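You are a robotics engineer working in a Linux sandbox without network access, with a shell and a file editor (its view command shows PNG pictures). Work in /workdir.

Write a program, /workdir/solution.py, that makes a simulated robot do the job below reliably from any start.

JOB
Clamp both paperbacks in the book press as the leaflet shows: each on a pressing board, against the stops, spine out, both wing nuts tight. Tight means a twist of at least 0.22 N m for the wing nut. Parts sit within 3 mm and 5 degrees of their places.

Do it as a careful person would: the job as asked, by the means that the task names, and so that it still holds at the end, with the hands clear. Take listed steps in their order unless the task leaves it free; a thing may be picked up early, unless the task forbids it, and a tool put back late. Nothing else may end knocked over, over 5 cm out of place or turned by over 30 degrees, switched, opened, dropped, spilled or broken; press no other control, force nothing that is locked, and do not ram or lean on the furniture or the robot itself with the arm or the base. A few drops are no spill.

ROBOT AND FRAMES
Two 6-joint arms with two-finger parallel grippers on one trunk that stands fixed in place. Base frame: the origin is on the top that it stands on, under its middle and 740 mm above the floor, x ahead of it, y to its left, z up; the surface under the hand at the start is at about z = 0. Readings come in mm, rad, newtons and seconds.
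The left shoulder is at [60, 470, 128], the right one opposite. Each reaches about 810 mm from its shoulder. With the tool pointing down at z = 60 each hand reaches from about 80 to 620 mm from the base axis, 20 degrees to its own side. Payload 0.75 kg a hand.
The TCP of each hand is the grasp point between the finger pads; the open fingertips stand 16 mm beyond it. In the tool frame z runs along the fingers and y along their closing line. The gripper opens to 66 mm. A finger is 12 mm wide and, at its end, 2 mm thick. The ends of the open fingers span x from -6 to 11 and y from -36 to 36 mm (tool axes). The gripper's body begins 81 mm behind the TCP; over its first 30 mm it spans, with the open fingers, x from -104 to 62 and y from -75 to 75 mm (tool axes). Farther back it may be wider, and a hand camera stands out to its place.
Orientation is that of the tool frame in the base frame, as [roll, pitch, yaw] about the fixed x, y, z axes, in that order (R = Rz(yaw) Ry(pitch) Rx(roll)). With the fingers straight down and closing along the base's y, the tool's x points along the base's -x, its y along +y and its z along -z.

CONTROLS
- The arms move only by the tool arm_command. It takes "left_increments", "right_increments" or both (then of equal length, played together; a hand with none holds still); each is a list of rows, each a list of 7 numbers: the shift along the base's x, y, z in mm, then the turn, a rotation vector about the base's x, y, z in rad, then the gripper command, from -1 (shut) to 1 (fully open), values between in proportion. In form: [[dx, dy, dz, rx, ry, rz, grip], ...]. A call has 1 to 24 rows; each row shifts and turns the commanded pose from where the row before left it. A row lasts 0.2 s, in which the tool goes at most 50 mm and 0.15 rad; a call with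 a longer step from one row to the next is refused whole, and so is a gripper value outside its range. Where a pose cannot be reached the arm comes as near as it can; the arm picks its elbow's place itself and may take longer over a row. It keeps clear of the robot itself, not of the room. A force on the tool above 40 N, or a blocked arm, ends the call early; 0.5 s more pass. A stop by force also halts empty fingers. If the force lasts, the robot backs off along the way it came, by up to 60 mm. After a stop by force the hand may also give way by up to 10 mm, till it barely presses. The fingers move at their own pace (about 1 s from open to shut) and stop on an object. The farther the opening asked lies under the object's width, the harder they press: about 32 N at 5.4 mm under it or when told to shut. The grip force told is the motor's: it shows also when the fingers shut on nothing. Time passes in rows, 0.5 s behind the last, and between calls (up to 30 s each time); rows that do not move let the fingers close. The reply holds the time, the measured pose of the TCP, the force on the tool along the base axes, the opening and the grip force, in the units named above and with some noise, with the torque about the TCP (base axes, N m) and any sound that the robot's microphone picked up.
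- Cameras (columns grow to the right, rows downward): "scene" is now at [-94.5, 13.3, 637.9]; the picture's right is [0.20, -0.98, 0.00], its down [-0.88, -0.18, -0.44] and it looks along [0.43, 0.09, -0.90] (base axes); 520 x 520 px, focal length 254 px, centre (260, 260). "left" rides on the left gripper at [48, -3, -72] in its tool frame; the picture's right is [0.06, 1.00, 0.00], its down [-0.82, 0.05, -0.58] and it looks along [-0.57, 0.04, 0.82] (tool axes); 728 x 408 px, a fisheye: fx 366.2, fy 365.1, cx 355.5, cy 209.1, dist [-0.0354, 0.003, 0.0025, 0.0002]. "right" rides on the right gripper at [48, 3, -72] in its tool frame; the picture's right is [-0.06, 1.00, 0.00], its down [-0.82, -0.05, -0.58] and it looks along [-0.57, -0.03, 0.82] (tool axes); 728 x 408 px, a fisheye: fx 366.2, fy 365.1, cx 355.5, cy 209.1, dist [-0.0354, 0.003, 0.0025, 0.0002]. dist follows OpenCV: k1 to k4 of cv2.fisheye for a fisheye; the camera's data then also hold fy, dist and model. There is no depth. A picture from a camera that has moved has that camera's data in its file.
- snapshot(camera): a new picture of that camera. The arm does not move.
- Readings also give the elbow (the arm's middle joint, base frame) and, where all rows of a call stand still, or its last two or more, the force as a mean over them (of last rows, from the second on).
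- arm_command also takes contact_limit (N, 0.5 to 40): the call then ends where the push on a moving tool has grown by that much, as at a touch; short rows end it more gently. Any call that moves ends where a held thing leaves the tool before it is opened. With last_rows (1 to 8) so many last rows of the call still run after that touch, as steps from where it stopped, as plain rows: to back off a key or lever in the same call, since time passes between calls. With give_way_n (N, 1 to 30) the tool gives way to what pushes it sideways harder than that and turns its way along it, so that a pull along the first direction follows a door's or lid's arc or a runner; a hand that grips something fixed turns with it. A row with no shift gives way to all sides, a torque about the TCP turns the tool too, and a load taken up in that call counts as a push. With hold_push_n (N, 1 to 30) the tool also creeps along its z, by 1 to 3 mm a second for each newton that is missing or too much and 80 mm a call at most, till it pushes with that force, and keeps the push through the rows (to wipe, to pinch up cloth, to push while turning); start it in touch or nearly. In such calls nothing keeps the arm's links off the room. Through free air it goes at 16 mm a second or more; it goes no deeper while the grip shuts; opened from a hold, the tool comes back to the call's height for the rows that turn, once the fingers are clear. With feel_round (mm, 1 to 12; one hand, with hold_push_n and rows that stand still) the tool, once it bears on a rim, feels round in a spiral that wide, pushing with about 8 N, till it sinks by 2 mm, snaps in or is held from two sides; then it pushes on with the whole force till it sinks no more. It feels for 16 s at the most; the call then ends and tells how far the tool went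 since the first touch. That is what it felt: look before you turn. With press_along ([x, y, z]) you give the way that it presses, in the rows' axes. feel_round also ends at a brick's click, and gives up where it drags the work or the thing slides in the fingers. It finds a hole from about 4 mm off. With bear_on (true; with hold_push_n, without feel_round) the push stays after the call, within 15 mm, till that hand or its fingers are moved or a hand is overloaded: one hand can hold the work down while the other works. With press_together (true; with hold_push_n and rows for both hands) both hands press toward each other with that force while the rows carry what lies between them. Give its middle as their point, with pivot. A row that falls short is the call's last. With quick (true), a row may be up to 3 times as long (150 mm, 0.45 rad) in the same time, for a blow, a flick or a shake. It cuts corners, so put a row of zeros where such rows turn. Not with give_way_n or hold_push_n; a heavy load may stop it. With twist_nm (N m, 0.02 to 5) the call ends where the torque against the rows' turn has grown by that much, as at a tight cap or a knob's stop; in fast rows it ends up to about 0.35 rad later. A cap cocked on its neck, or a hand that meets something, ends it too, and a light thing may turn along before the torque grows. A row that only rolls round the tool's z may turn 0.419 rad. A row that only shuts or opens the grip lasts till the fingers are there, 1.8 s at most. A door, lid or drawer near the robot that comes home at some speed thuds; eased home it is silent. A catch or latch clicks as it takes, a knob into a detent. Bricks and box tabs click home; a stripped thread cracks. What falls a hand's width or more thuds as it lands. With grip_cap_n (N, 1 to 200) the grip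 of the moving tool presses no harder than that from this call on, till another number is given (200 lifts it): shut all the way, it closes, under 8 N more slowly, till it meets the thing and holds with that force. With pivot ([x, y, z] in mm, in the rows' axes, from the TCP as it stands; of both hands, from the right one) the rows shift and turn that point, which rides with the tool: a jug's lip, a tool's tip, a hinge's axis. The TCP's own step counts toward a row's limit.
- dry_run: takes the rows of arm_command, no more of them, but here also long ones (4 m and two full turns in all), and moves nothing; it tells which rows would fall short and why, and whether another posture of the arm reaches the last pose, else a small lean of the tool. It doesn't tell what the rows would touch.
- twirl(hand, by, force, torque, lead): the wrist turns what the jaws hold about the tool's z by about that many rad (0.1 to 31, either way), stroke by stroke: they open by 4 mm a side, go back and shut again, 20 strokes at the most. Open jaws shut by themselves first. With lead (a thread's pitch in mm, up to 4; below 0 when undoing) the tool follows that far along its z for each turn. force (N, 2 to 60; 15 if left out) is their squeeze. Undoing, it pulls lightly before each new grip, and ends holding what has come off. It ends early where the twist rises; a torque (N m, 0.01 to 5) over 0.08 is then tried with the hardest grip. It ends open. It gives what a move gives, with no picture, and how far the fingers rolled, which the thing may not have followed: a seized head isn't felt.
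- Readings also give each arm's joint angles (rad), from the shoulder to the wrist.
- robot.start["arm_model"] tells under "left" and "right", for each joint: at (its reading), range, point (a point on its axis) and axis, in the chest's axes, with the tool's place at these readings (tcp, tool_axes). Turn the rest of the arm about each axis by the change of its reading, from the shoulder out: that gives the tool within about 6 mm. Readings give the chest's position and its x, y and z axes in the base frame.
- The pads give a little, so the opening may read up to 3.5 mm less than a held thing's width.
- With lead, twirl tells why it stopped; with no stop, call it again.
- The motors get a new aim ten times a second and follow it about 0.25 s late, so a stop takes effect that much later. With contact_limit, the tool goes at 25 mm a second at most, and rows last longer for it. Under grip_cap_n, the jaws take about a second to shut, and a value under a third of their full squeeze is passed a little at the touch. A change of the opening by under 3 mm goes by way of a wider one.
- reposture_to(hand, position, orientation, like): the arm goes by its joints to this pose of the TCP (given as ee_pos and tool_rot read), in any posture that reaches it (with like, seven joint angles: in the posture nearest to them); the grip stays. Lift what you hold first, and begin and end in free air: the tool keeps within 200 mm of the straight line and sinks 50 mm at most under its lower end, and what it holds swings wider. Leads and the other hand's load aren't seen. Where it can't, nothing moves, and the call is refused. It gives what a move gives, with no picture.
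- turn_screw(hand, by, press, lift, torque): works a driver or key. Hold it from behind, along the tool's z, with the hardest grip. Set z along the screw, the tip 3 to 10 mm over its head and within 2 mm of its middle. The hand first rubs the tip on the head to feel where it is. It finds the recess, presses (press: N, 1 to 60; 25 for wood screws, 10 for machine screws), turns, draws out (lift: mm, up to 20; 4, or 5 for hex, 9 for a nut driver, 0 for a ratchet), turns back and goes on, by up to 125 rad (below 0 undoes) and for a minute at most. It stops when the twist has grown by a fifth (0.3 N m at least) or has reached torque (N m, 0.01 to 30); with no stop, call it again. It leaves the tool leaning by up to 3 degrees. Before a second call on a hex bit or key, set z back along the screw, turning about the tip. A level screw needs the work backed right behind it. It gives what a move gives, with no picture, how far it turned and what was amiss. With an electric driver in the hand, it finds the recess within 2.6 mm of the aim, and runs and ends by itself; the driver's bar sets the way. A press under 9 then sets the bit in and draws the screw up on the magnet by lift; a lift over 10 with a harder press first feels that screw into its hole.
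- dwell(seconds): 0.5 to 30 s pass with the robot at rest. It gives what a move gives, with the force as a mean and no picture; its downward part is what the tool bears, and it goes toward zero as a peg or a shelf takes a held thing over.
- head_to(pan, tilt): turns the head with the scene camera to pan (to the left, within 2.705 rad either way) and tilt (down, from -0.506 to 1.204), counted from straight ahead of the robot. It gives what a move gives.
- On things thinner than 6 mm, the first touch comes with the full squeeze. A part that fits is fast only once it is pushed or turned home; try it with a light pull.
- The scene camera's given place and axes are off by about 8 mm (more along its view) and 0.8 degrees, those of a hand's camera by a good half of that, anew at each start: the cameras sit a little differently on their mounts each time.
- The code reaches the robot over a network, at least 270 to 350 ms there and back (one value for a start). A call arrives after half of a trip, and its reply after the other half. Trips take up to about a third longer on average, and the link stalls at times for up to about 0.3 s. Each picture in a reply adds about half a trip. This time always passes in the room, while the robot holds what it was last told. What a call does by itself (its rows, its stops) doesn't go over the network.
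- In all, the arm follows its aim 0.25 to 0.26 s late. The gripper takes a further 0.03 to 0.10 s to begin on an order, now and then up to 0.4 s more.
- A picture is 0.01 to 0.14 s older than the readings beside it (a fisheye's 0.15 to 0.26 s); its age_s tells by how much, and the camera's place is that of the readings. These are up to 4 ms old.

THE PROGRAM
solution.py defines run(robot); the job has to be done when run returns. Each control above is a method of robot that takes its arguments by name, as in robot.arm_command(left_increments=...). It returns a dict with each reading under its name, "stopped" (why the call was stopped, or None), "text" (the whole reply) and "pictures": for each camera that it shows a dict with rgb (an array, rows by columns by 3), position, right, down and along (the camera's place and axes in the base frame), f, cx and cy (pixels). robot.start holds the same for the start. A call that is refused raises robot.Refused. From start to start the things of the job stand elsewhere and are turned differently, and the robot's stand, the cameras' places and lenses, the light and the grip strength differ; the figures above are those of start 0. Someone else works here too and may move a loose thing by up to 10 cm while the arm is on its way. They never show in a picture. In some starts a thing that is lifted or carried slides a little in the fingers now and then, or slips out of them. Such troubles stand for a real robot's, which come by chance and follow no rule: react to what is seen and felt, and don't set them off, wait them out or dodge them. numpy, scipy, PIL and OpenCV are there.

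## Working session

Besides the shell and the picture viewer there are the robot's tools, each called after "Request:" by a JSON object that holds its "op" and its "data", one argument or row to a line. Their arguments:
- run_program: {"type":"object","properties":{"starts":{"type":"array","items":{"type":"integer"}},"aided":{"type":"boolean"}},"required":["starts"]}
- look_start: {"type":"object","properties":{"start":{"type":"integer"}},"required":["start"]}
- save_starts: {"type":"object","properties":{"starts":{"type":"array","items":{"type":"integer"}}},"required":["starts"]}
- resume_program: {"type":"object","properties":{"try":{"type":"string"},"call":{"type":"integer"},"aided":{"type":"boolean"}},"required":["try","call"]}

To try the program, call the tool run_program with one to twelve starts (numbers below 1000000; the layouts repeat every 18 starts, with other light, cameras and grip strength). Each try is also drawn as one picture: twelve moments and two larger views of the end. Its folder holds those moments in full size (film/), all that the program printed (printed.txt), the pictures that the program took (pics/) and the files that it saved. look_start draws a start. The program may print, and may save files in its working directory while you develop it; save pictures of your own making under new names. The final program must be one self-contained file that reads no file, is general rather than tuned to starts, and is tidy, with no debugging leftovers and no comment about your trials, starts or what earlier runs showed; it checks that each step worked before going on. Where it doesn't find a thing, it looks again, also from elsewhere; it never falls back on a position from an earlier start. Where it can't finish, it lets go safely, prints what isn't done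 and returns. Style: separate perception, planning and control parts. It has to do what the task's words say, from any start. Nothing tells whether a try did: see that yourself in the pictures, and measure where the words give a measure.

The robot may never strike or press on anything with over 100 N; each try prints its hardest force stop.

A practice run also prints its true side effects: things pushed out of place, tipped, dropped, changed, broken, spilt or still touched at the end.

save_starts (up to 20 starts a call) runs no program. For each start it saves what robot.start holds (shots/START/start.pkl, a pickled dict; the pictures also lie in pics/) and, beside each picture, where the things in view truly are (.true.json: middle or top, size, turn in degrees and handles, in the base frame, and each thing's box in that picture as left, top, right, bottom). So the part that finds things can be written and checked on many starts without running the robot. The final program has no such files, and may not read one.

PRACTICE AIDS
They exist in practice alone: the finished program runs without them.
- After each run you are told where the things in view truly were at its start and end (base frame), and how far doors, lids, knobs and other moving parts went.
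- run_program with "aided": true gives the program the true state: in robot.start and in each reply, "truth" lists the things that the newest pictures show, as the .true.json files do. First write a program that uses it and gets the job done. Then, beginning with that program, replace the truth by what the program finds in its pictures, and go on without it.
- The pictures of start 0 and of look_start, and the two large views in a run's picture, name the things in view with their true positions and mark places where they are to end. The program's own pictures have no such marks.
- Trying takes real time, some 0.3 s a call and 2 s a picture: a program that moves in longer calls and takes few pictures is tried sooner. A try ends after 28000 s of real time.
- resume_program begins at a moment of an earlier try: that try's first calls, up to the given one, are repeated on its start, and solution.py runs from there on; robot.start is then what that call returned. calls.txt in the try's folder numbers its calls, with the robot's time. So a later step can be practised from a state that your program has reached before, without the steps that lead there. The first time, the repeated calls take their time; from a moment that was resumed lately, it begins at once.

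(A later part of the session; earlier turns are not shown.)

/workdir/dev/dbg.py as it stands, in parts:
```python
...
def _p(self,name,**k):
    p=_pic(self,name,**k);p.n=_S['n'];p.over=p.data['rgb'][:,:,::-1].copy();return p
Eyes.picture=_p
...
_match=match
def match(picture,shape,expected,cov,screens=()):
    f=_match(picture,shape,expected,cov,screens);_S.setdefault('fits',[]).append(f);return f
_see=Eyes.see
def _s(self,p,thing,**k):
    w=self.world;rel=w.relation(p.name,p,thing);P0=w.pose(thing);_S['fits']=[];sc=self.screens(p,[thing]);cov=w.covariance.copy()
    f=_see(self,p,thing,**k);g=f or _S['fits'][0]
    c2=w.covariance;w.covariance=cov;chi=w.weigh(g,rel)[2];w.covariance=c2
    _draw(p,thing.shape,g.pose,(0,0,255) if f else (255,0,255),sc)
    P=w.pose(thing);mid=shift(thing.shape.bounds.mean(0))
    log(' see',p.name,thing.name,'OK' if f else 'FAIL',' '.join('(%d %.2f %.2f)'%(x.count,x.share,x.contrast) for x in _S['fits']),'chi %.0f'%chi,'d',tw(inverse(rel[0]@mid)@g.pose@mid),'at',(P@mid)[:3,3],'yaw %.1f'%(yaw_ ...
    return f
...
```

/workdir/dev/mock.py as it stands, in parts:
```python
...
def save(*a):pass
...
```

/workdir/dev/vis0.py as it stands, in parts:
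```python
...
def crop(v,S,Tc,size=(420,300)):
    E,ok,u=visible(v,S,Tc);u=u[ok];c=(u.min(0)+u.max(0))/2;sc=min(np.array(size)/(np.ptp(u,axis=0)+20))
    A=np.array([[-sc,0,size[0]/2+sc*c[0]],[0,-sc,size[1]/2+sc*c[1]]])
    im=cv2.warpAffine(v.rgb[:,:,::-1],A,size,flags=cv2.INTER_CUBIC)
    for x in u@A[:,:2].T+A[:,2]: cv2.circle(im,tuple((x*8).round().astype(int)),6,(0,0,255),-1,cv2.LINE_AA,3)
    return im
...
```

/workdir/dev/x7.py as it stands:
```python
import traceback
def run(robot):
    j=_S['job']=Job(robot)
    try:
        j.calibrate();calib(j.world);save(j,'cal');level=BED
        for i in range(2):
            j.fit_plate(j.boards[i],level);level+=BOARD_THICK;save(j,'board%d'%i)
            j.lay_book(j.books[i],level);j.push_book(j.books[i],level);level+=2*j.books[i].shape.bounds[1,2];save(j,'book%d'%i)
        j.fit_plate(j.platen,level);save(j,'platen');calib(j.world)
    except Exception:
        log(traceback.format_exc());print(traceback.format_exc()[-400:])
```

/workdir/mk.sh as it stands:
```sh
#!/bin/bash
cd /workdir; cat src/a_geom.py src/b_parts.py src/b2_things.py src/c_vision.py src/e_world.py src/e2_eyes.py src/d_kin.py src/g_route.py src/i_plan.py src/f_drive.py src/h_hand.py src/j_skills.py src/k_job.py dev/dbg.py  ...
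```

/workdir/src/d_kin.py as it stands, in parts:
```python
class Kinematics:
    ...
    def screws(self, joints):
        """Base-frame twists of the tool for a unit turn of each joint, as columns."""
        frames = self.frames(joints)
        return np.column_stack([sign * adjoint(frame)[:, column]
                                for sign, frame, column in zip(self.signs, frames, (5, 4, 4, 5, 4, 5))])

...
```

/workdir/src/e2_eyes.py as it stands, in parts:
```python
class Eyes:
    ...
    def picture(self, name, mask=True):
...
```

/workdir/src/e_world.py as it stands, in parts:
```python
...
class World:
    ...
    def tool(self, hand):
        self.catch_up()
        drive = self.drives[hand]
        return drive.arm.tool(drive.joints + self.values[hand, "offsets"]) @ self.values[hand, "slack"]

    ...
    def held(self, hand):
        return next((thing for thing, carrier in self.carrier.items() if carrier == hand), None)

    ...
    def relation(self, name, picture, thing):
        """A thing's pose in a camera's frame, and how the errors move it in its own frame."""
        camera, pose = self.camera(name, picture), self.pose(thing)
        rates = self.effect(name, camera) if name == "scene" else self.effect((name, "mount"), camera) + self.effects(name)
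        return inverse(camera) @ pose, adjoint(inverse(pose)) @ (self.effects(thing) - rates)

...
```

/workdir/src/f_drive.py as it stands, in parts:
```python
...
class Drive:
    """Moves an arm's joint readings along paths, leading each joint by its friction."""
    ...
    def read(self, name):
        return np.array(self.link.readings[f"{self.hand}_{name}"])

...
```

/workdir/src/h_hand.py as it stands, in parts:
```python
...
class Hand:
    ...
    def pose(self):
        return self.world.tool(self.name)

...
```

View /workdir/runs/011_start2/film.png

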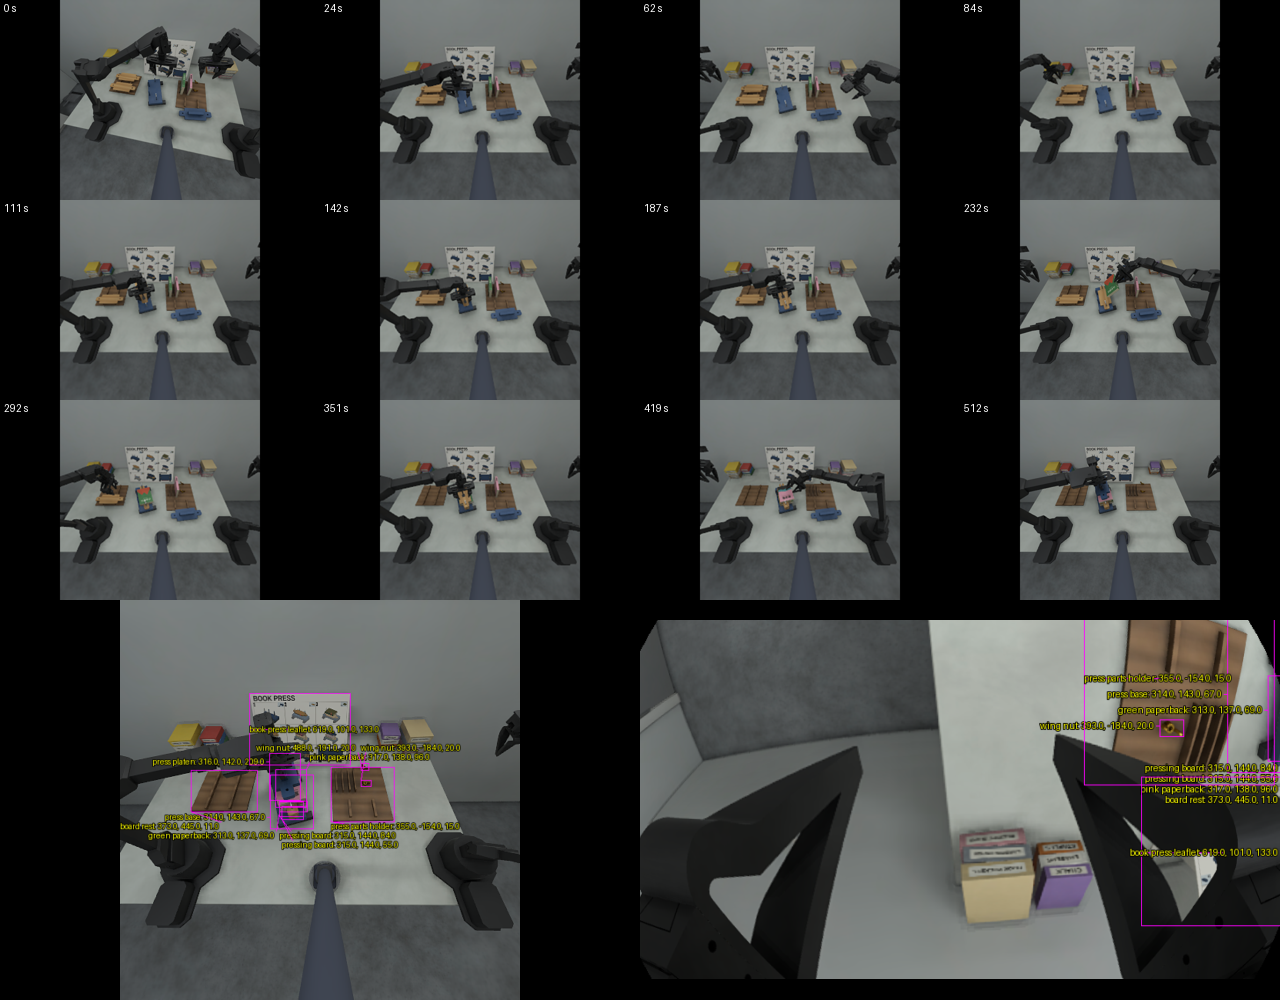

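```bash
cd /workdir; grep -v " see " runs/011_start2/log.txt | cut -c1-200 | grep -v "^ " | head -n 90; grep " see " runs/011_start2/log.txt | grep FAIL | cut -c1-220; tail -n 22 runs/011_start2/log.txt | head -n 12 | cut -c1-250
```

```text
[ 22] left off [ 0.1  0.2 -0.  -2.5 -1.1 -1.5] sd [0.8 0.5 0.6 0.2 0.4 0.5] mount [ 1.2  0.8 -2.3 -0.   0.5  0.2] slack [ 0.  0.  0. -0. -0.  0.]
[ 22] right off [-0.4 -0.5  0.6 -0.   0.3 -4.3] sd [0.6 0.6 0.8 0.4 0.8 0.5] mount [-1.5  3.5 -8.3 -0.3 -0.   0.4] slack [-0.2  0.1  0.6 -0.   0.1  0.1]
[ 22] scene [-6.5  2.3 -7.3 -0.8 -0.4  0.6]
[ 22] SAVED cal call 22
[ 22] PLAN pressing board places 0 0.0s ('left', 'grasp', [0], 'final', array([322.5, 148.7,  50. ,  -0. ,   0. ,  17.1]))
[ 48] lower 130 left at [233.2 119.  145. ] err [-1.5 -0.2  0.7] [ 0.2 -0.7 -0.3] F [  4.3 -10.    2.4] T [0.28 0.28 0.04] gap 39.4 33.3
[ 48] holes [130.2 132.5] [ -1.3  -0.2 131.3  -0.   -0.7  -0.3]
[ 50] lower 130 left at [233.2 119.5 143.7] err [-1.7  0.5 -0.6] [ 0.1  0.2 -0.2] F [ 0.9 -4.1 -2. ] T [-0.11  0.11  0.01] gap 39.4 32.6
[ 50] holes [128.9 128.5] [ -1.6   0.7 128.7   0.1   0.1  -0.2]
[ 52] lower 105 left at [233.6 119.  123.6] err [-1.3 -0.   3.8] [-0.4  0.1 -0.1] F [-0.2 -1.9  5.9] T [ 0.3   0.26 -0.03] gap 39.4 33.3
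[ 52] holes [108.8 108.2] [ -1.3   0.  108.5  -0.4   0.2  -0.1]
[ 54] lower 98 left at [233.6 118.5 117.5] err [-1.3 -0.6  5.2] [-0.7 -0.4 -0.1] F [ 0.8 -5.9  3.7] T [0.11 0.13 0.06] gap 39.4 33.4
[ 54] holes [102.7 103.1] [ -1.4  -0.5 102.9  -0.8  -0.1  -0.1]
[ 56] lower 98 left at [234.1 118.8 117.5] err [-0.8 -0.3  5.3] [-0.7 -0.4 -0.2] F [ 3.  -7.6  3.1] T [0.25 0.15 0.  ] gap 39.4 33.4
[ 56] holes [102.8 103.3] [ -0.8  -0.6 103.   -0.8  -0.1  -0.2]
[ 58] lower 98 left at [233.6 119.2 116.9] err [-1.4  0.1  4.7] [-0.6 -0.3 -0.1] F [ 0.7 -7.5 -0.7] T [-0.05 -0.22  0.02] gap 39.4 32.3
[ 58] holes [102.2 102.5] [ -1.3   0.1 102.4  -0.7  -0.1  -0.1]
[ 60] lower 98 left at [234.1 119.  117.8] err [-0.9 -0.2  5.5] [-0.7 -0.5 -0.5] F [ 1.9 -7.4  1.1] T [-0.09 -0.04  0.05] gap 39.4 32.4
[ 60] holes [103. 104.] [ -0.8  -0.8 103.5  -0.8  -0.3  -0.5]
[ 62] lower 98 left at [233.7 119.  117.2] err [-1.3 -0.1  4.9] [-0.8 -0.4 -0.1] F [ 1.4 -4.5  1.1] T [0.11 0.08 0.  ] gap 39.4 32.5
[ 62] holes [102.4 102.9] [ -1.2  -0.1 102.6  -0.8  -0.2  -0.1]
[ 64] lower 98 left at [232.6 120.1 110.4] err [-2.3  1.  -2. ] [ 0.1  0.2 -0.4] F [ 4.9 -9.2 -1.8] T [ 0.21  0.23 -0.04] gap 39.4 33.8
[ 64] holes [95.5 95.1] [-2.   1.1 95.3  0.1  0.1 -0.4]
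[ 66] lower 70 left at [232.8 119.3  86.7] err [-1.6  0.4  1.7] [-0.9  3.  -0.3] F [ 1.  -1.1  5.6] T [0.28 0.32 0.  ] gap 39.4 33.4
[ 66] holes [71.3 61.4] [-2.4  0.4 66.4  0.   3.2 -0.3]
[ 68] lower 49 left at [233.5 119.7  67.2] err [-0.6  1.   2.8] [-0.4 -0.1 -0.1] F [ 1.1 -1.2  5.4] T [0.26 0.28 0.01] gap 39.4 32.8
[ 68] holes [51.8 51.8] [-0.3  0.8 51.8 -0.4 -0.  -0.1]
[ 71] seated [ 0.5  0.9 50.8 -0.1  0.1  0. ]
[ 71] SAVED board0 call 71
[ 71] PLAN green paperback places 0 0.0s ('right', 'grasp', [3], 'final', array([322.5, 135.9,  98.6, -36.8,  -5.2,  16. ]))
[103] stood right at [331.   94.6 133.7] err [-1.6  0.6  3.8] [-0.  -0.   0.1] F [4.  3.5 3.4] T [0.01 0.   0.13] gap 19.7 33.2
[103] book [-1.5 -1.5  3.6 -0.  -0.1  0.1]
[105] lowered right at [330.1  88.2  97.1] err [-2.8  0.6 11.1] [ 0.6 -0.7  0.3] F [1.7 1.4 5.2] T [-0.15  0.21  0.32] gap 65.9 0.6
[108] laid [ -4.  -27.4   0.4   0.6   0.4  -1.1]
[110] before push [ -3.9 -28.5   0.1   0.6   0.1  -0.9]
[113] pushed right at [338.3  74.5  75.8] err [ 2.6 -2.9 -2.9] [-0.5  0.1 -0.2] F [-14.4 -22.6  -0.6] T [ 0.26 -0.18 -0.11] gap 65.8 0.1
[115] after push [-2.5 -0.4 -0.5  0.3 -0.1 -0.1]
[115] SAVED book0 call 115
[115] PLAN pressing board places 0 0.0s ('left', 'grasp', [0], 'final', array([317.1, 142. ,  79. ,  -0.1,   0.1,  16. ]))
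[140] lower 130 left at [231.8 116.5 145.3] err [ 0.  -1.6  1.3] [-0.1  0.5  0.1] F [-3.2  3.6 -2.9] T [-0.14 -0.1   0.05] gap 39.2 32.6
[140] holes [130.8 129.4] [ -0.5  -1.3 130.1   0.    0.5   0.1]
[142] lower 105 left at [231.1 117.6 121.2] err [-0.6 -0.4  1.7] [-0.2  0.1  0.1] F [ 0.6 -1.1  5.1] T [0.29 0.34 0.  ] gap 39.2 32.6
[142] holes [106.7 106.1] [ -0.8  -0.2 106.4  -0.2   0.2   0.1]
[144] lower 98 left at [229.8 117.5 112.1] err [-1.9 -0.4  0.1] [-0.6  0.8 -0.3] F [-1.7 -0.6 -1.3] T [-0.23 -0.11  0.01] gap 39.2 32.8
[144] holes [97.6 94.6] [-2.2 -0.4 96.1 -0.3  1.  -0.3]
[146] lower 78 left at [230.5 116.8  95.1] err [-1.3 -1.1  2.6] [-0.3 -0.2 -0.1] F [ 0.2 -1.9  8.5] T [0.08 0.23 0.  ] gap 39.2 32.7
[146] holes [80.6 80.9] [-1.5 -0.9 80.8 -0.3 -0.1 -0.1]
[149] seated [ 0.5 -0.1 79.9 -0.   0.3  0.1]
[149] SAVED board1 call 149
[149] PLAN pink paperback places 0 0.0s ('right', 'grasp', [3], 'final', array([319.8, 133. , 126.4, -36.9,  -5.1,  15.4]))
[180] stood right at [335.6  89.8 164.4] err [-1.   1.1  2. ] [ 0.2  0.1 -0. ] F [3.6 2.4 5.7] T [-0.28  0.18  0.34] gap 16.4 33.2
[180] book [-0.7 -0.2  2.7  0.2  0.  -0. ]
[182] lowered right at [335.5  86.6 122.1] err [-1.8  2.9  4.2] [ 0.4 -0.5  0.5] F [1.6 1.5 4.8] T [-0.2   0.13  0.31] gap 65.9 0.1
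[185] laid [ -0.  -12.1   0.6   0.5   0.8   0.8]
[187] before push [  0.3 -12.    0.3   0.6   0.7   0.8]
[190] pushed right at [339.   74.4 101.7] err [ 3.3 -3.2 -4.5] [-0.6 -0.   0. ] F [-13.1 -23.5  -2.7] T [ 0.24 -0.13 -0.1 ] gap 65.9 0.1
[192] after push [ 1.1 -1.1 -0.2  0.2 -0.  -0.2]
[194] before push [ 0.8 -0.9 -0.2  0.4  0.  -0.2]
[197] pushed right at [338.5  75.2 104.6] err [ 3.2 -3.9 -1.7] [-0.5 -0.1 -0.2] F [-13.1 -24.   -2.6] T [ 0.21 -0.11  0.  ] gap 65.9 0.2
[199] after push [ 0.9 -1.1 -0.   0.2 -0.  -0.1]
[201] before push [ 0.9 -1.1 -0.1  0.2  0.  -0.1]
[204] pushed right at [338.3  75.3 103.4] err [ 3.4 -5.3 -2.9] [-0.8 -0.   0.1] F [-12.9 -25.4  -2.7] T [ 0.28 -0.15 -0.09] gap 65.9 0.1
[206] after push [ 0.8 -0.6 -0.1  0.1  0.  -0. ]
[206] SAVED book1 call 206
[206] PLAN platen places 0 0.0s ('left', 'grasp', [7], 'final', array([ 317.2,  142.3,  105. ,   -0. ,   -0.2, -164. ]))
[222] Traceback (most recent call last):
<run_path>.Trouble: the press is out of sight

[ 52]  see left press FAIL (167 0.45 0.75) chi 9 d [ 2.3 -0.1  0.8 -0.  -0.   0.1] at [320.4 144.5  66.4] yaw 16.6 up [ 0.1  0.  57.3] 
[ 54]  see left press FAIL (169 0.49 0.77) chi 8 d [ 1.9  0.9  0.7 -0.5 -0.2  0.1] at [320.4 144.5  66.4] yaw 16.6 up [ 0.1  0.  57.3] 
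[ 56]  see left press FAIL (169 0.50 0.77) chi 11 d [ 2.5  0.8  0.7 -0.5 -0.3  0.1] at [320.4 144.5  66.4] yaw 16.6 up [ 0.1  0.  57.3] 
[ 58]  see left press FAIL (169 0.46 0.75) chi 8 d [ 2.   0.9  0.  -0.5 -0.2  0. ] at [320.4 144.5  66.4] yaw 16.6 up [ 0.1  0.  57.3] 
[ 60]  see left press FAIL (169 0.49 0.77) chi 11 d [ 2.5  0.4  1.  -0.6 -0.3  0.1] at [320.4 144.5  66.4] yaw 16.6 up [ 0.1  0.  57.3] 
[ 62]  see left press FAIL (169 0.47 0.75) chi 7 d [ 2.1  0.7  0.3 -0.5 -0.3  0. ] at [320.4 144.5  66.4] yaw 16.6 up [ 0.1  0.  57.3] 
[ 64]  see left press FAIL (153 0.50 0.71) chi 24 d [ 0.8  0.6  2.5 -0.4 -1.5 -0.2] at [320.4 144.5  66.4] yaw 16.6 up [ 0.1  0.  57.3] 
[ 66]  see left press FAIL (173 0.43 0.61) chi 8 d [ 2.1  0.6  1.  -0.4 -0.5 -0.3] at [320.4 144.5  66.4] yaw 16.6 up [ 0.1  0.  57.3] 
[142]  see left press FAIL (166 0.48 0.74) chi 8 d [ 1.6  0.1 -0.6 -0.3  0.6  0.2] at [317.  142.3  66.5] yaw 16.0 up [ 0.1  0.1 57.3] 
[146]  see left press FAIL (155 0.54 0.59) chi 8 d [ 0.4 -0.5  1.6  0.  -0.8 -0. ] at [317.1 142.3  66.5] yaw 16.0 up [ 0.   0.1 57.3] 
[167]  see right press FAIL (63 0.90 0.08) (57 0.75 0.07) chi 4 d [ 0.6  1.1  0.8 -0.3 -0.  -0.8] at [317.1 142.3  66.5] yaw 16.0 up [ 0.   0.1 57.3] 
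[168]  see scene pink paperback FAIL (146 0.81 0.59) chi 36 d [ 8.6  0.2  3.2 -0.2  1.7  1.2] at [337.3  83.2 205.8] yaw 14.2 up [-9.2 32.5 46.3] held [-4.2  6.8 -0.2 -0.2  0.2  1.6]
[171]  see right press FAIL (25 0.88 -0.00) (21 0.19 -0.00) chi 1 d [ 0.2 -0.2 -0.1 -0.   0.2 -0.4] at [317.2 142.3  66.5] yaw 16.0 up [-0.   0.1 57.3] 
[175]  see right press FAIL (27 0.59 0.01) (35 0.37 0.06) chi 1 d [ 0.8 -0.9 -0.3  0.  -0.1  0.1] at [317.2 142.3  66.5] yaw 16.0 up [-0.   0.1 57.3] 
[222]  see left press FAIL (0 0.00 0.00) (0 0.00 0.00) chi 0 d [-0. -0.  0.  0.  0.  0.] at [317.8 142.4  66.5] yaw 16.0 up [-0.   0.1 57.3] 
[206]  see right pink paperback OK (103 0.96 0.72) chi 5 d [-1.1 -0.6  0.6  0.7 -0.  -0. ] at [319.1 136.2  96.5] yaw 16.0 up [ 0.   0.1 57.3] 
[206]  see right press OK (171 0.78 0.80) chi 7 d [-0.6 -0.5  0.3 -0.6 -0.1 -0.1] at [317.2 142.2  66.5] yaw 16.0 up [-0.   0.2 57.3] 
[206] after push [ 0.8 -0.6 -0.1  0.1  0.  -0. ]
[206] SAVED book1 call 206
[206] PLAN platen places 0 0.0s ('left', 'grasp', [7], 'final', array([ 317.2,  142.3,  105. ,   -0. ,   -0.2, -164. ]))
[211]  see left platen OK (146 0.74 0.96) (147 0.80 0.94) chi 5 d [ 2.4 -0.2  1.6 -0.5  0.2 -0.1] at [ 175.1 -184.2   26.6] yaw 96.4 up [-4.8 -0.1 57.1] 
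[213]  see left platen OK (129 0.74 0.94) (129 0.74 0.94) chi 3 d [ 0.1 -0.7  1.   0.4  0.2 -0.1] at [ 175.2 -184.3   26.8] yaw 96.4 up [-4.8 -0.  57.1] 
[215]  see left platen OK (114 0.65 0.91) (114 0.65 0.91) chi 2 d [ 0.8  0.4 -0.5  0.1  0.  -0.1] at [ 175.1 -184.2   26.8] yaw 96.4 up [-4.7 -0.  57.1] 
[219]  see left platen OK (79 0.68 0.82) (80 0.65 0.82) chi 0 d [ 0.1  0.3 -0.2 -0.9  0.   0. ] at [ 174.8 -181.2   45.3] yaw 96.7 up [-5.1 -1.9 57. ] held [-0.1 -0.2  0.4 -1.1 -0.   0.2]
[222]  see left platen OK (80 0.59 0.84) (79 0.66 0.84) chi 6 d [ 0.3 -0.2 -0.   0.5 -0.  -0. ] at [317.6 140.4 210.1] yaw -163.6 up [-2.9  2.4 57.2] held [ 0.1 -0.2  0.4 -0.9 -0.   0.2]
[222]  see left press FAIL (0 0.00 0.00) (0 0.00 0.00) chi 0 d [-0. -0.  0.  0.  0.  0.] at [317.8 142.4  66.5] yaw 16.0 up [-0.   0.1 57.3] 
[222] Traceback (most recent call last):
```

```bash
cd /workdir; cat dev/mont.py; ls runs/011_start2/ov_00{42,44,46,54,68}* runs/011_start2/ov_0{103,108,115,171,222}* runs/011_start1/ov_004*
```

```text
import sys,glob
from PIL import Image,ImageDraw
# usage: mont.py out cols scale rot files...
out,cols,sc,rot=sys.argv[1],int(sys.argv[2]),float(sys.argv[3]),int(sys.argv[4])
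fs=sys.argv[5:]
ims=[]
for f in fs:
    im=Image.open(f).convert('RGB')
    if rot and im.size[0]!=im.size[1]: im=im.rotate(rot)
    im=im.resize((int(im.size[0]*sc),int(im.size[1]*sc)),Image.LANCZOS)
    ImageDraw.Draw(im).text((3,3),f.split('/')[-1],fill=(255,255,0))
    ims.append(im)
W=max(i.size[0] for i in ims);H=max(i.size[1] for i in ims)
M=Image.new('RGB',(W*cols,H*((len(ims)+cols-1)//cols)))
for k,i in enumerate(ims): M.paste(i,(W*(k%cols),H*(k//cols)))
M.save(out)
runs/011_start1/ov_0040_left.jpg
runs/011_start1/ov_0042_left.jpg
runs/011_start1/ov_0048_left.jpg
runs/011_start2/ov_0042_left.jpg
runs/011_start2/ov_0054_left.jpg
runs/011_start2/ov_0068_left.jpg
runs/011_start2/ov_0108_right.jpg
runs/011_start2/ov_0115_right.jpg
runs/011_start2/ov_0171_right.jpg
runs/011_start2/ov_0222_left.jpgls: cannot access 'runs/011_start2/ov_0044*': No such file or directory
ls: cannot access 'runs/011_start2/ov_0046*': No such file or directory
ls: cannot access 'runs/011_start2/ov_0103*': No such file or directory
```

```bash
cd /workdir; python dev/mont.py /tmp/m.png 2 1 0 runs/011_start1/ov_0042_left.jpg runs/011_start1/ov_0048_left.jpg runs/011_start2/ov_0054_left.jpg runs/011_start2/ov_0222_left.jpg runs/011_start2/ov_0115_right.jpg runs/011_start2/ov_0171_right.jpg
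```

```text
(no output)
```

View /tmp/m.png

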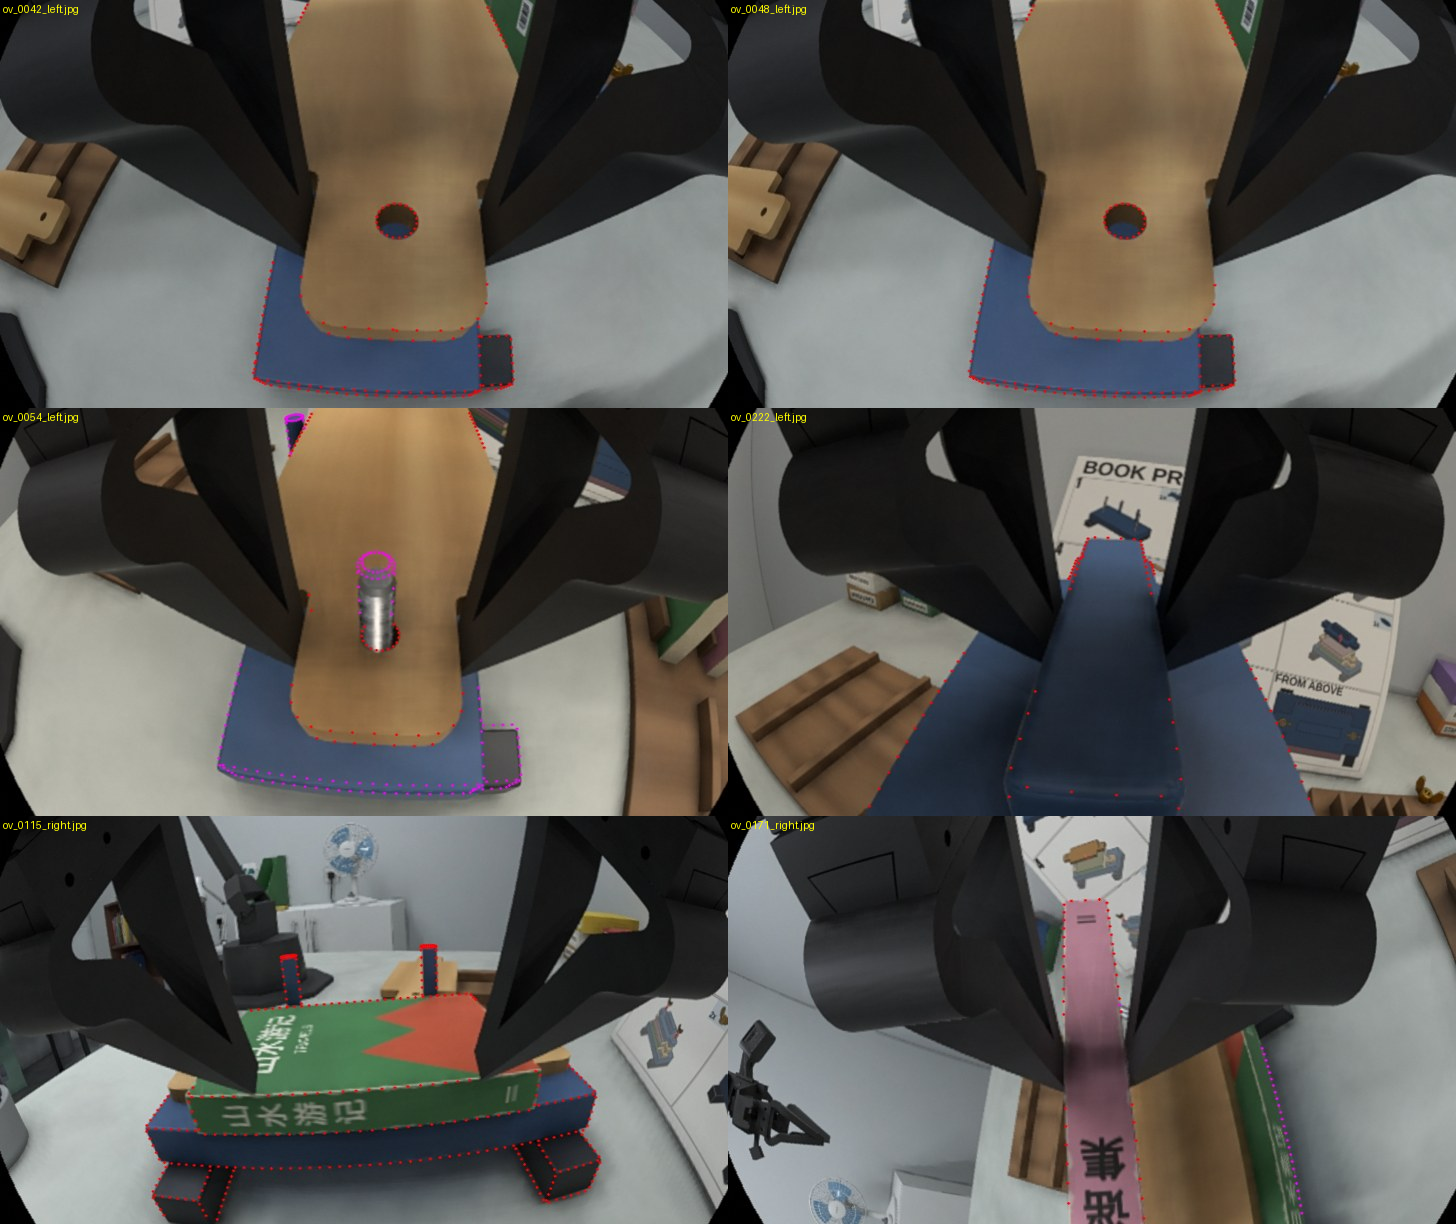

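```bash
cd /workdir; ls runs/011_start2/pics | sed -n 20,70p | grep png | tr '\n' ' '; cat > dev/crop.py <<'E'
import sys
from PIL import Image,ImageDraw
# crop.py out scale x0 y0 x1 y1 files...  (hand pictures from pics/ are turned by 180 like the overlays)
out,sc=sys.argv[1],int(sys.argv[2]);box=tuple(map(int,sys.argv[3:7]));ims=[]
for f in sys.argv[7:]:
    im=Image.open(f).convert('RGB')
    if '/pics/' in f and im.size[0]!=im.size[1]: im=im.rotate(180)
    im=im.crop(box);im=im.resize((im.size[0]*sc,im.size[1]*sc),Image.BICUBIC);ImageDraw.Draw(im).text((3,3),f.split('/')[-1],fill=(255,255,0));ims.append(im)
n=max(1,1500//ims[0].size[0]);W,H=ims[0].size
M=Image.new('RGB',(W*min(n,len(ims)),H*((len(ims)+n-1)//n)))
for k,i in enumerate(ims): M.paste(i,(W*(k%n),H*(k//n)))
M.save(out)
E
ls runs/011_start2/ov_00[4-7]*; sed -n 44,58p runs/011_start2/calls.txt
```

```text
023_right.png 027_right.png 030_right.png 037_left.png 039_left.png 042_left.png 047_left.png 051_left.png 054_left.png 056_left.png 064_left.png 066_left.png 069_left.png 072_left.png 074_left.png 077_left.png 079_left.png 082_left.png 084_left.png 087_left.png 089_left.png 092_left.png 099_right.png 101_right.png 104_right.png 111_right.png runs/011_start2/ov_0040_left.jpg
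runs/011_start2/ov_0042_left.jpg
runs/011_start2/ov_0048_left.jpg
runs/011_start2/ov_0050_left.jpg
runs/011_start2/ov_0052_left.jpg
runs/011_start2/ov_0054_left.jpg
runs/011_start2/ov_0056_left.jpg
runs/011_start2/ov_0058_left.jpg
runs/011_start2/ov_0060_left.jpg
runs/011_start2/ov_0062_left.jpg
runs/011_start2/ov_0064_left.jpg
runs/011_start2/ov_0066_left.jpg
runs/011_start2/ov_0068_left.jpg
runs/011_start2/ov_0071_left.jpg
runs/011_start2/ov_0076_right.jpg
runs/011_start2/ov_0078_right.jpg
44 116.8 s arm_command
45 118.0 s arm_command
46 119.3 s arm_command
47 124.8 s arm_command
48 125.2 s snapshot
49 131.3 s arm_command
50 131.7 s snapshot
51 135.1 s arm_command
52 135.4 s snapshot
53 141.4 s arm_command
54 141.7 s snapshot
55 147.7 s arm_command
56 148.0 s snapshot
57 154.0 s arm_command
58 154.4 s snapshot
```

```bash
cd /workdir; R=runs/011_start2; python dev/crop.py /tmp/m.png 3 290 60 456 280 $R/pics/064_left.png $R/pics/066_left.png $R/pics/069_left.png $R/ov_0048_left.jpg $R/ov_0050_left.jpg $R/ov_0052_left.jpg
```

```text
(no output)
```

View /tmp/m.png

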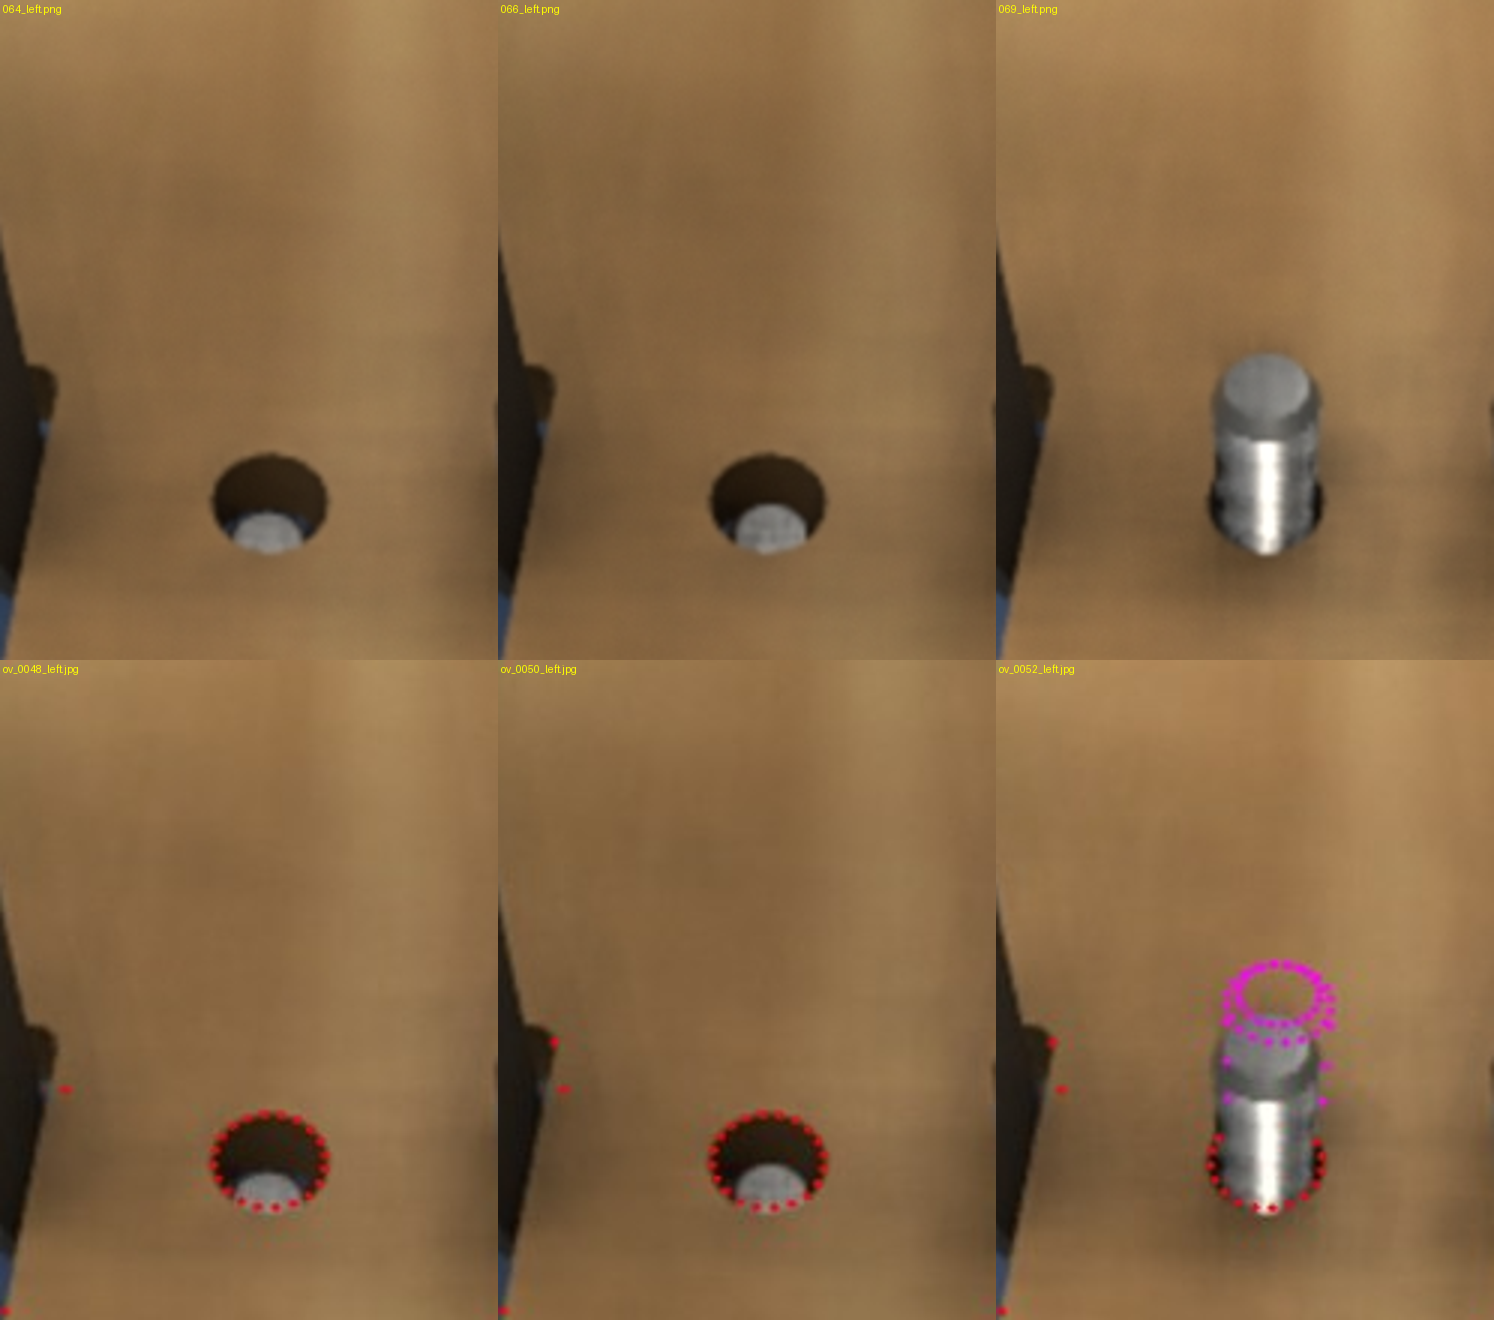

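```bash
cd /workdir; R=runs/011_start2; ls $R/pics/*.png | sed 's/.*\///' | tr '\n' ' ' | cut -c1-1500; python dev/crop.py /tmp/a.png 4 190 300 560 408 $R/pics/072_left.png $R/ov_0054_left.jpg; python dev/crop.py /tmp/b.png 4 120 230 490 400 $R/pics/$(ls $R/pics | grep right.png | sed -n 14p) ; python dev/mont.py /tmp/m.png 1 1 0 /tmp/a.png /tmp/b.png
```

```text
000_left.png 000_right.png 000_scene.png 001_left.png 002_right.png 008_scene.png 011_left.png 015_left.png 019_left.png 023_right.png 027_right.png 030_right.png 037_left.png 039_left.png 042_left.png 047_left.png 051_left.png 054_left.png 056_left.png 064_left.png 066_left.png 069_left.png 072_left.png 074_left.png 077_left.png 079_left.png 082_left.png 084_left.png 087_left.png 089_left.png 092_left.png 099_right.png 101_right.png 104_right.png 111_right.png 115_right.png 116_scene.png 119_right.png 125_right.png 135_right.png 137_right.png 143_right.png 147_left.png 149_left.png 151_left.png 155_left.png 159_left.png 161_left.png 164_left.png 171_left.png 173_left.png 175_left.png 177_left.png 181_left.png 186_right.png 188_right.png 191_right.png 197_right.png 201_right.png 202_scene.png 205_right.png 209_right.png 220_right.png 222_right.png 228_right.png 230_right.png 235_right.png 237_right.png 243_right.png 248_left.png 250_left.png 252_left.png 257_left.png 260_left.png 
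```

View /tmp/m.png

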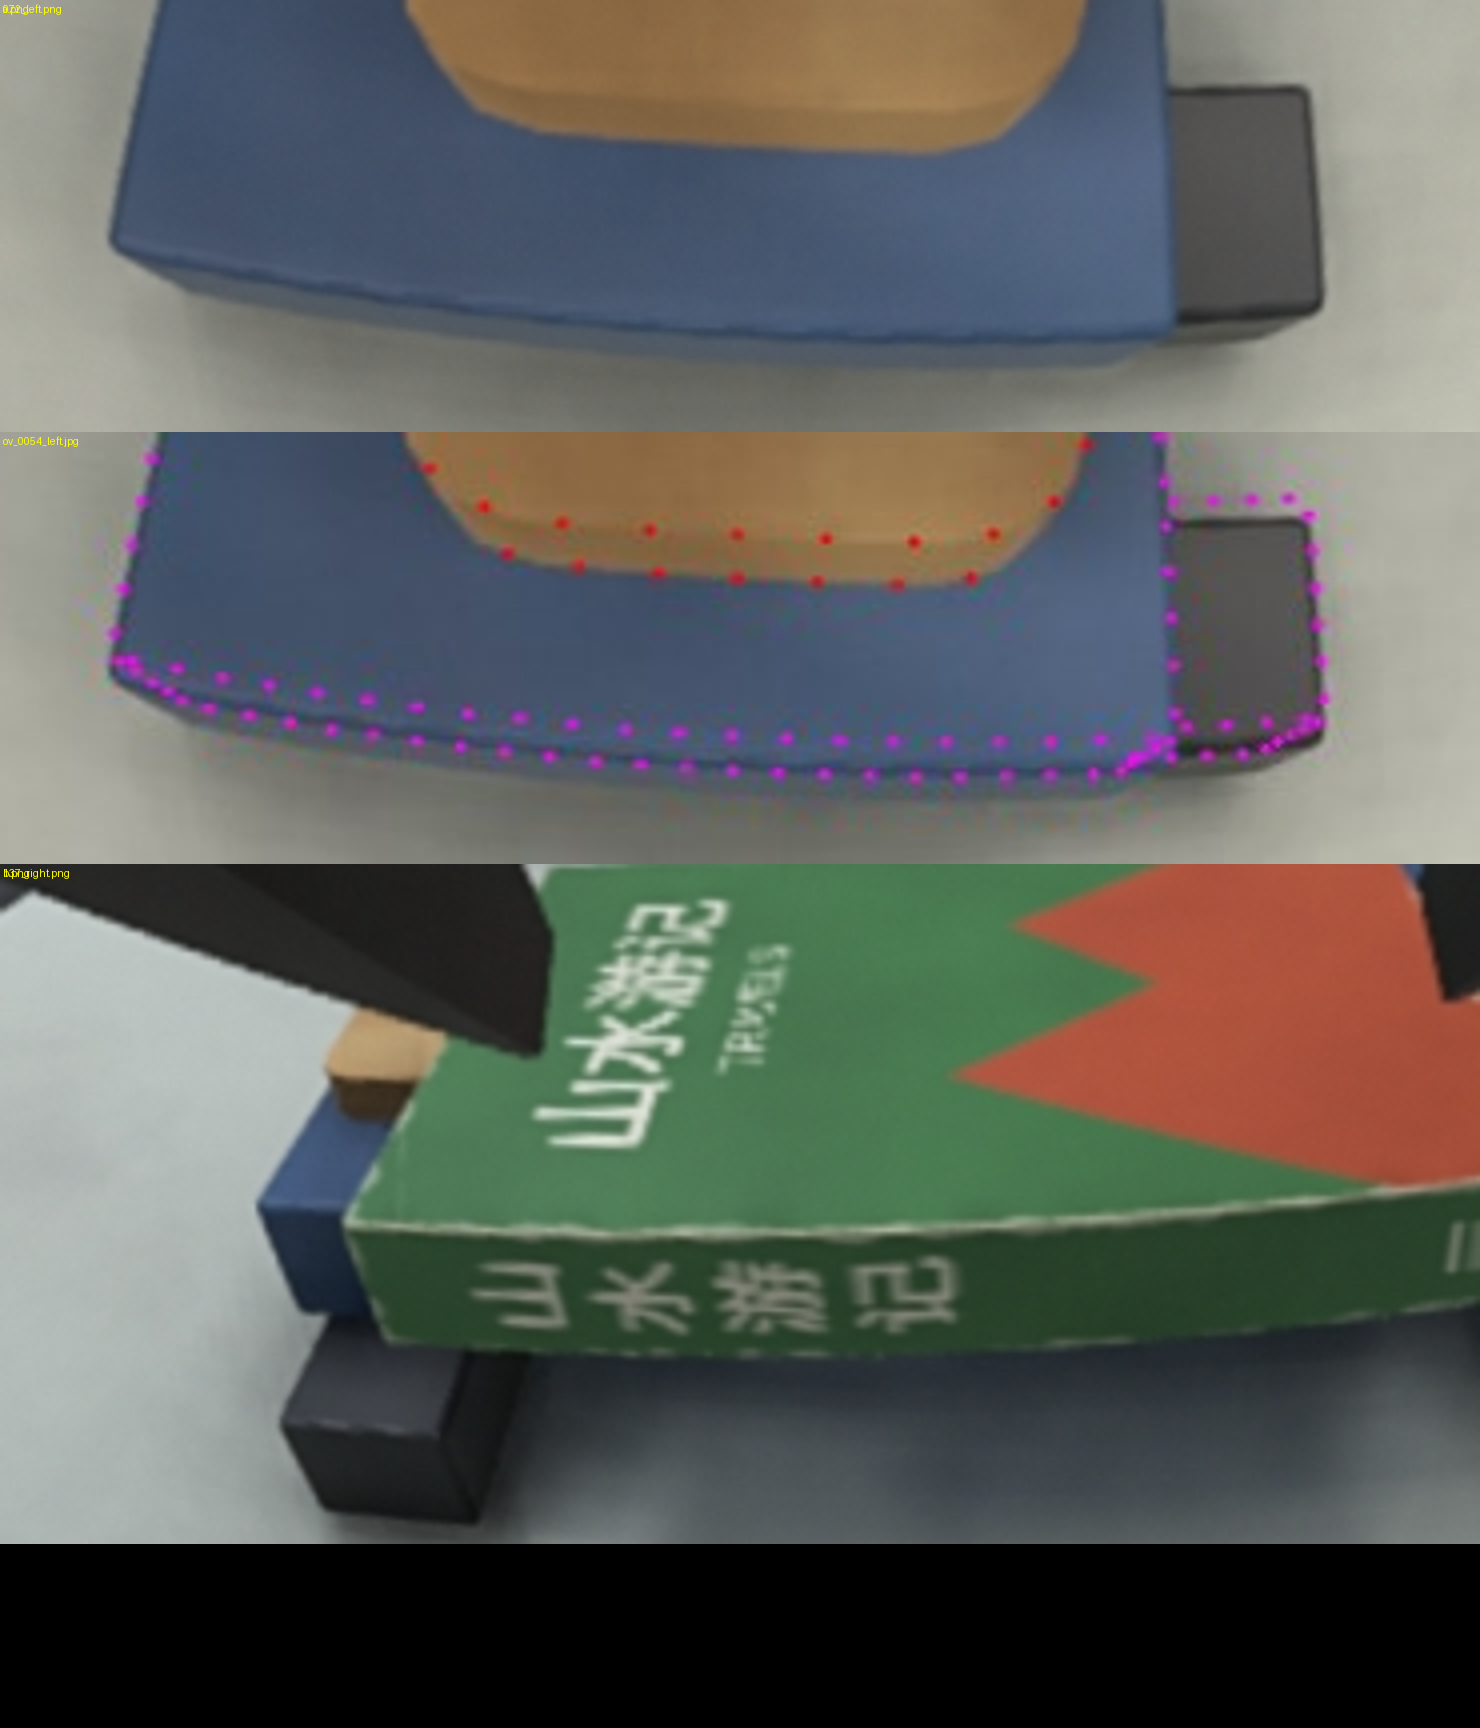

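```bash
cd /workdir; python - <<'E'
s=open('dev/dbg.py').read()
s=s.replace("""    f=_match(picture,shape,expected,cov,screens);_S""","""    f=_match(picture,shape,expected,cov,screens)
    if _S.get('record'):
        with open('matches.pkl','ab') as o: pickle.dump(dict(n=picture.n,k=picture.k,name=picture.name,clear=np.packbits(picture.clear>0),white=_S['job'].eyes.white[picture.name],what=_S.get('what'),colour=shape.colour,expected=expected,cov=cov,screens=[(a.boxes,b) for a,b in screens],pose=f.pose,share=f.share,count=f.count,contrast=f.contrast),o)
    _S""")
s=s.replace("p.n=_S['n'];","p.n=_S['n'];p.k=_S['k']=_S.get('k',0)+1;")
s=s.replace("    w=self.world;rel=w.relation(p.name,p,thing);","    _S['what']=thing.name;w=self.world;rel=w.relation(p.name,p,thing);")
s=s.replace("    P=w.pose(thing);mid=","    _S['what']=None;P=w.pose(thing);mid=")
s+='''
_follow=Drive.follow
def _fo(self,path,touching=False,**k):
    q0=self.joints;r=_follow(self,path,touching,**k)
    if _S.get('record'):
        with open('drive.pkl','ab') as o: pickle.dump(dict(n=_S['n'],hand=self.hand,q0=q0,goal=np.array(path[-1]),before=np.array(path[max(-2,-len(path))]),q=self.joints,aim=self.aim,sag=self.sag,touching=touching,F=self.read('contact_force'),T=self.read('torque'),tool=self.arm.tool(self.joints),screws=self.arm.screws(self.joints),held=getattr(_S['job'].world.held(self.hand),'name',None)),o)
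    return r
Drive.follow=_fo
'''
open('dev/dbg.py','w').write(s)
s=open('dev/x7.py').read().replace("    try:","    _S['record']=type(robot).__name__!='Mock'\n    try:")
open('dev/x7.py','w').write(s)
E
./mk.sh dev/x7.py
```

```text
(no output)
```

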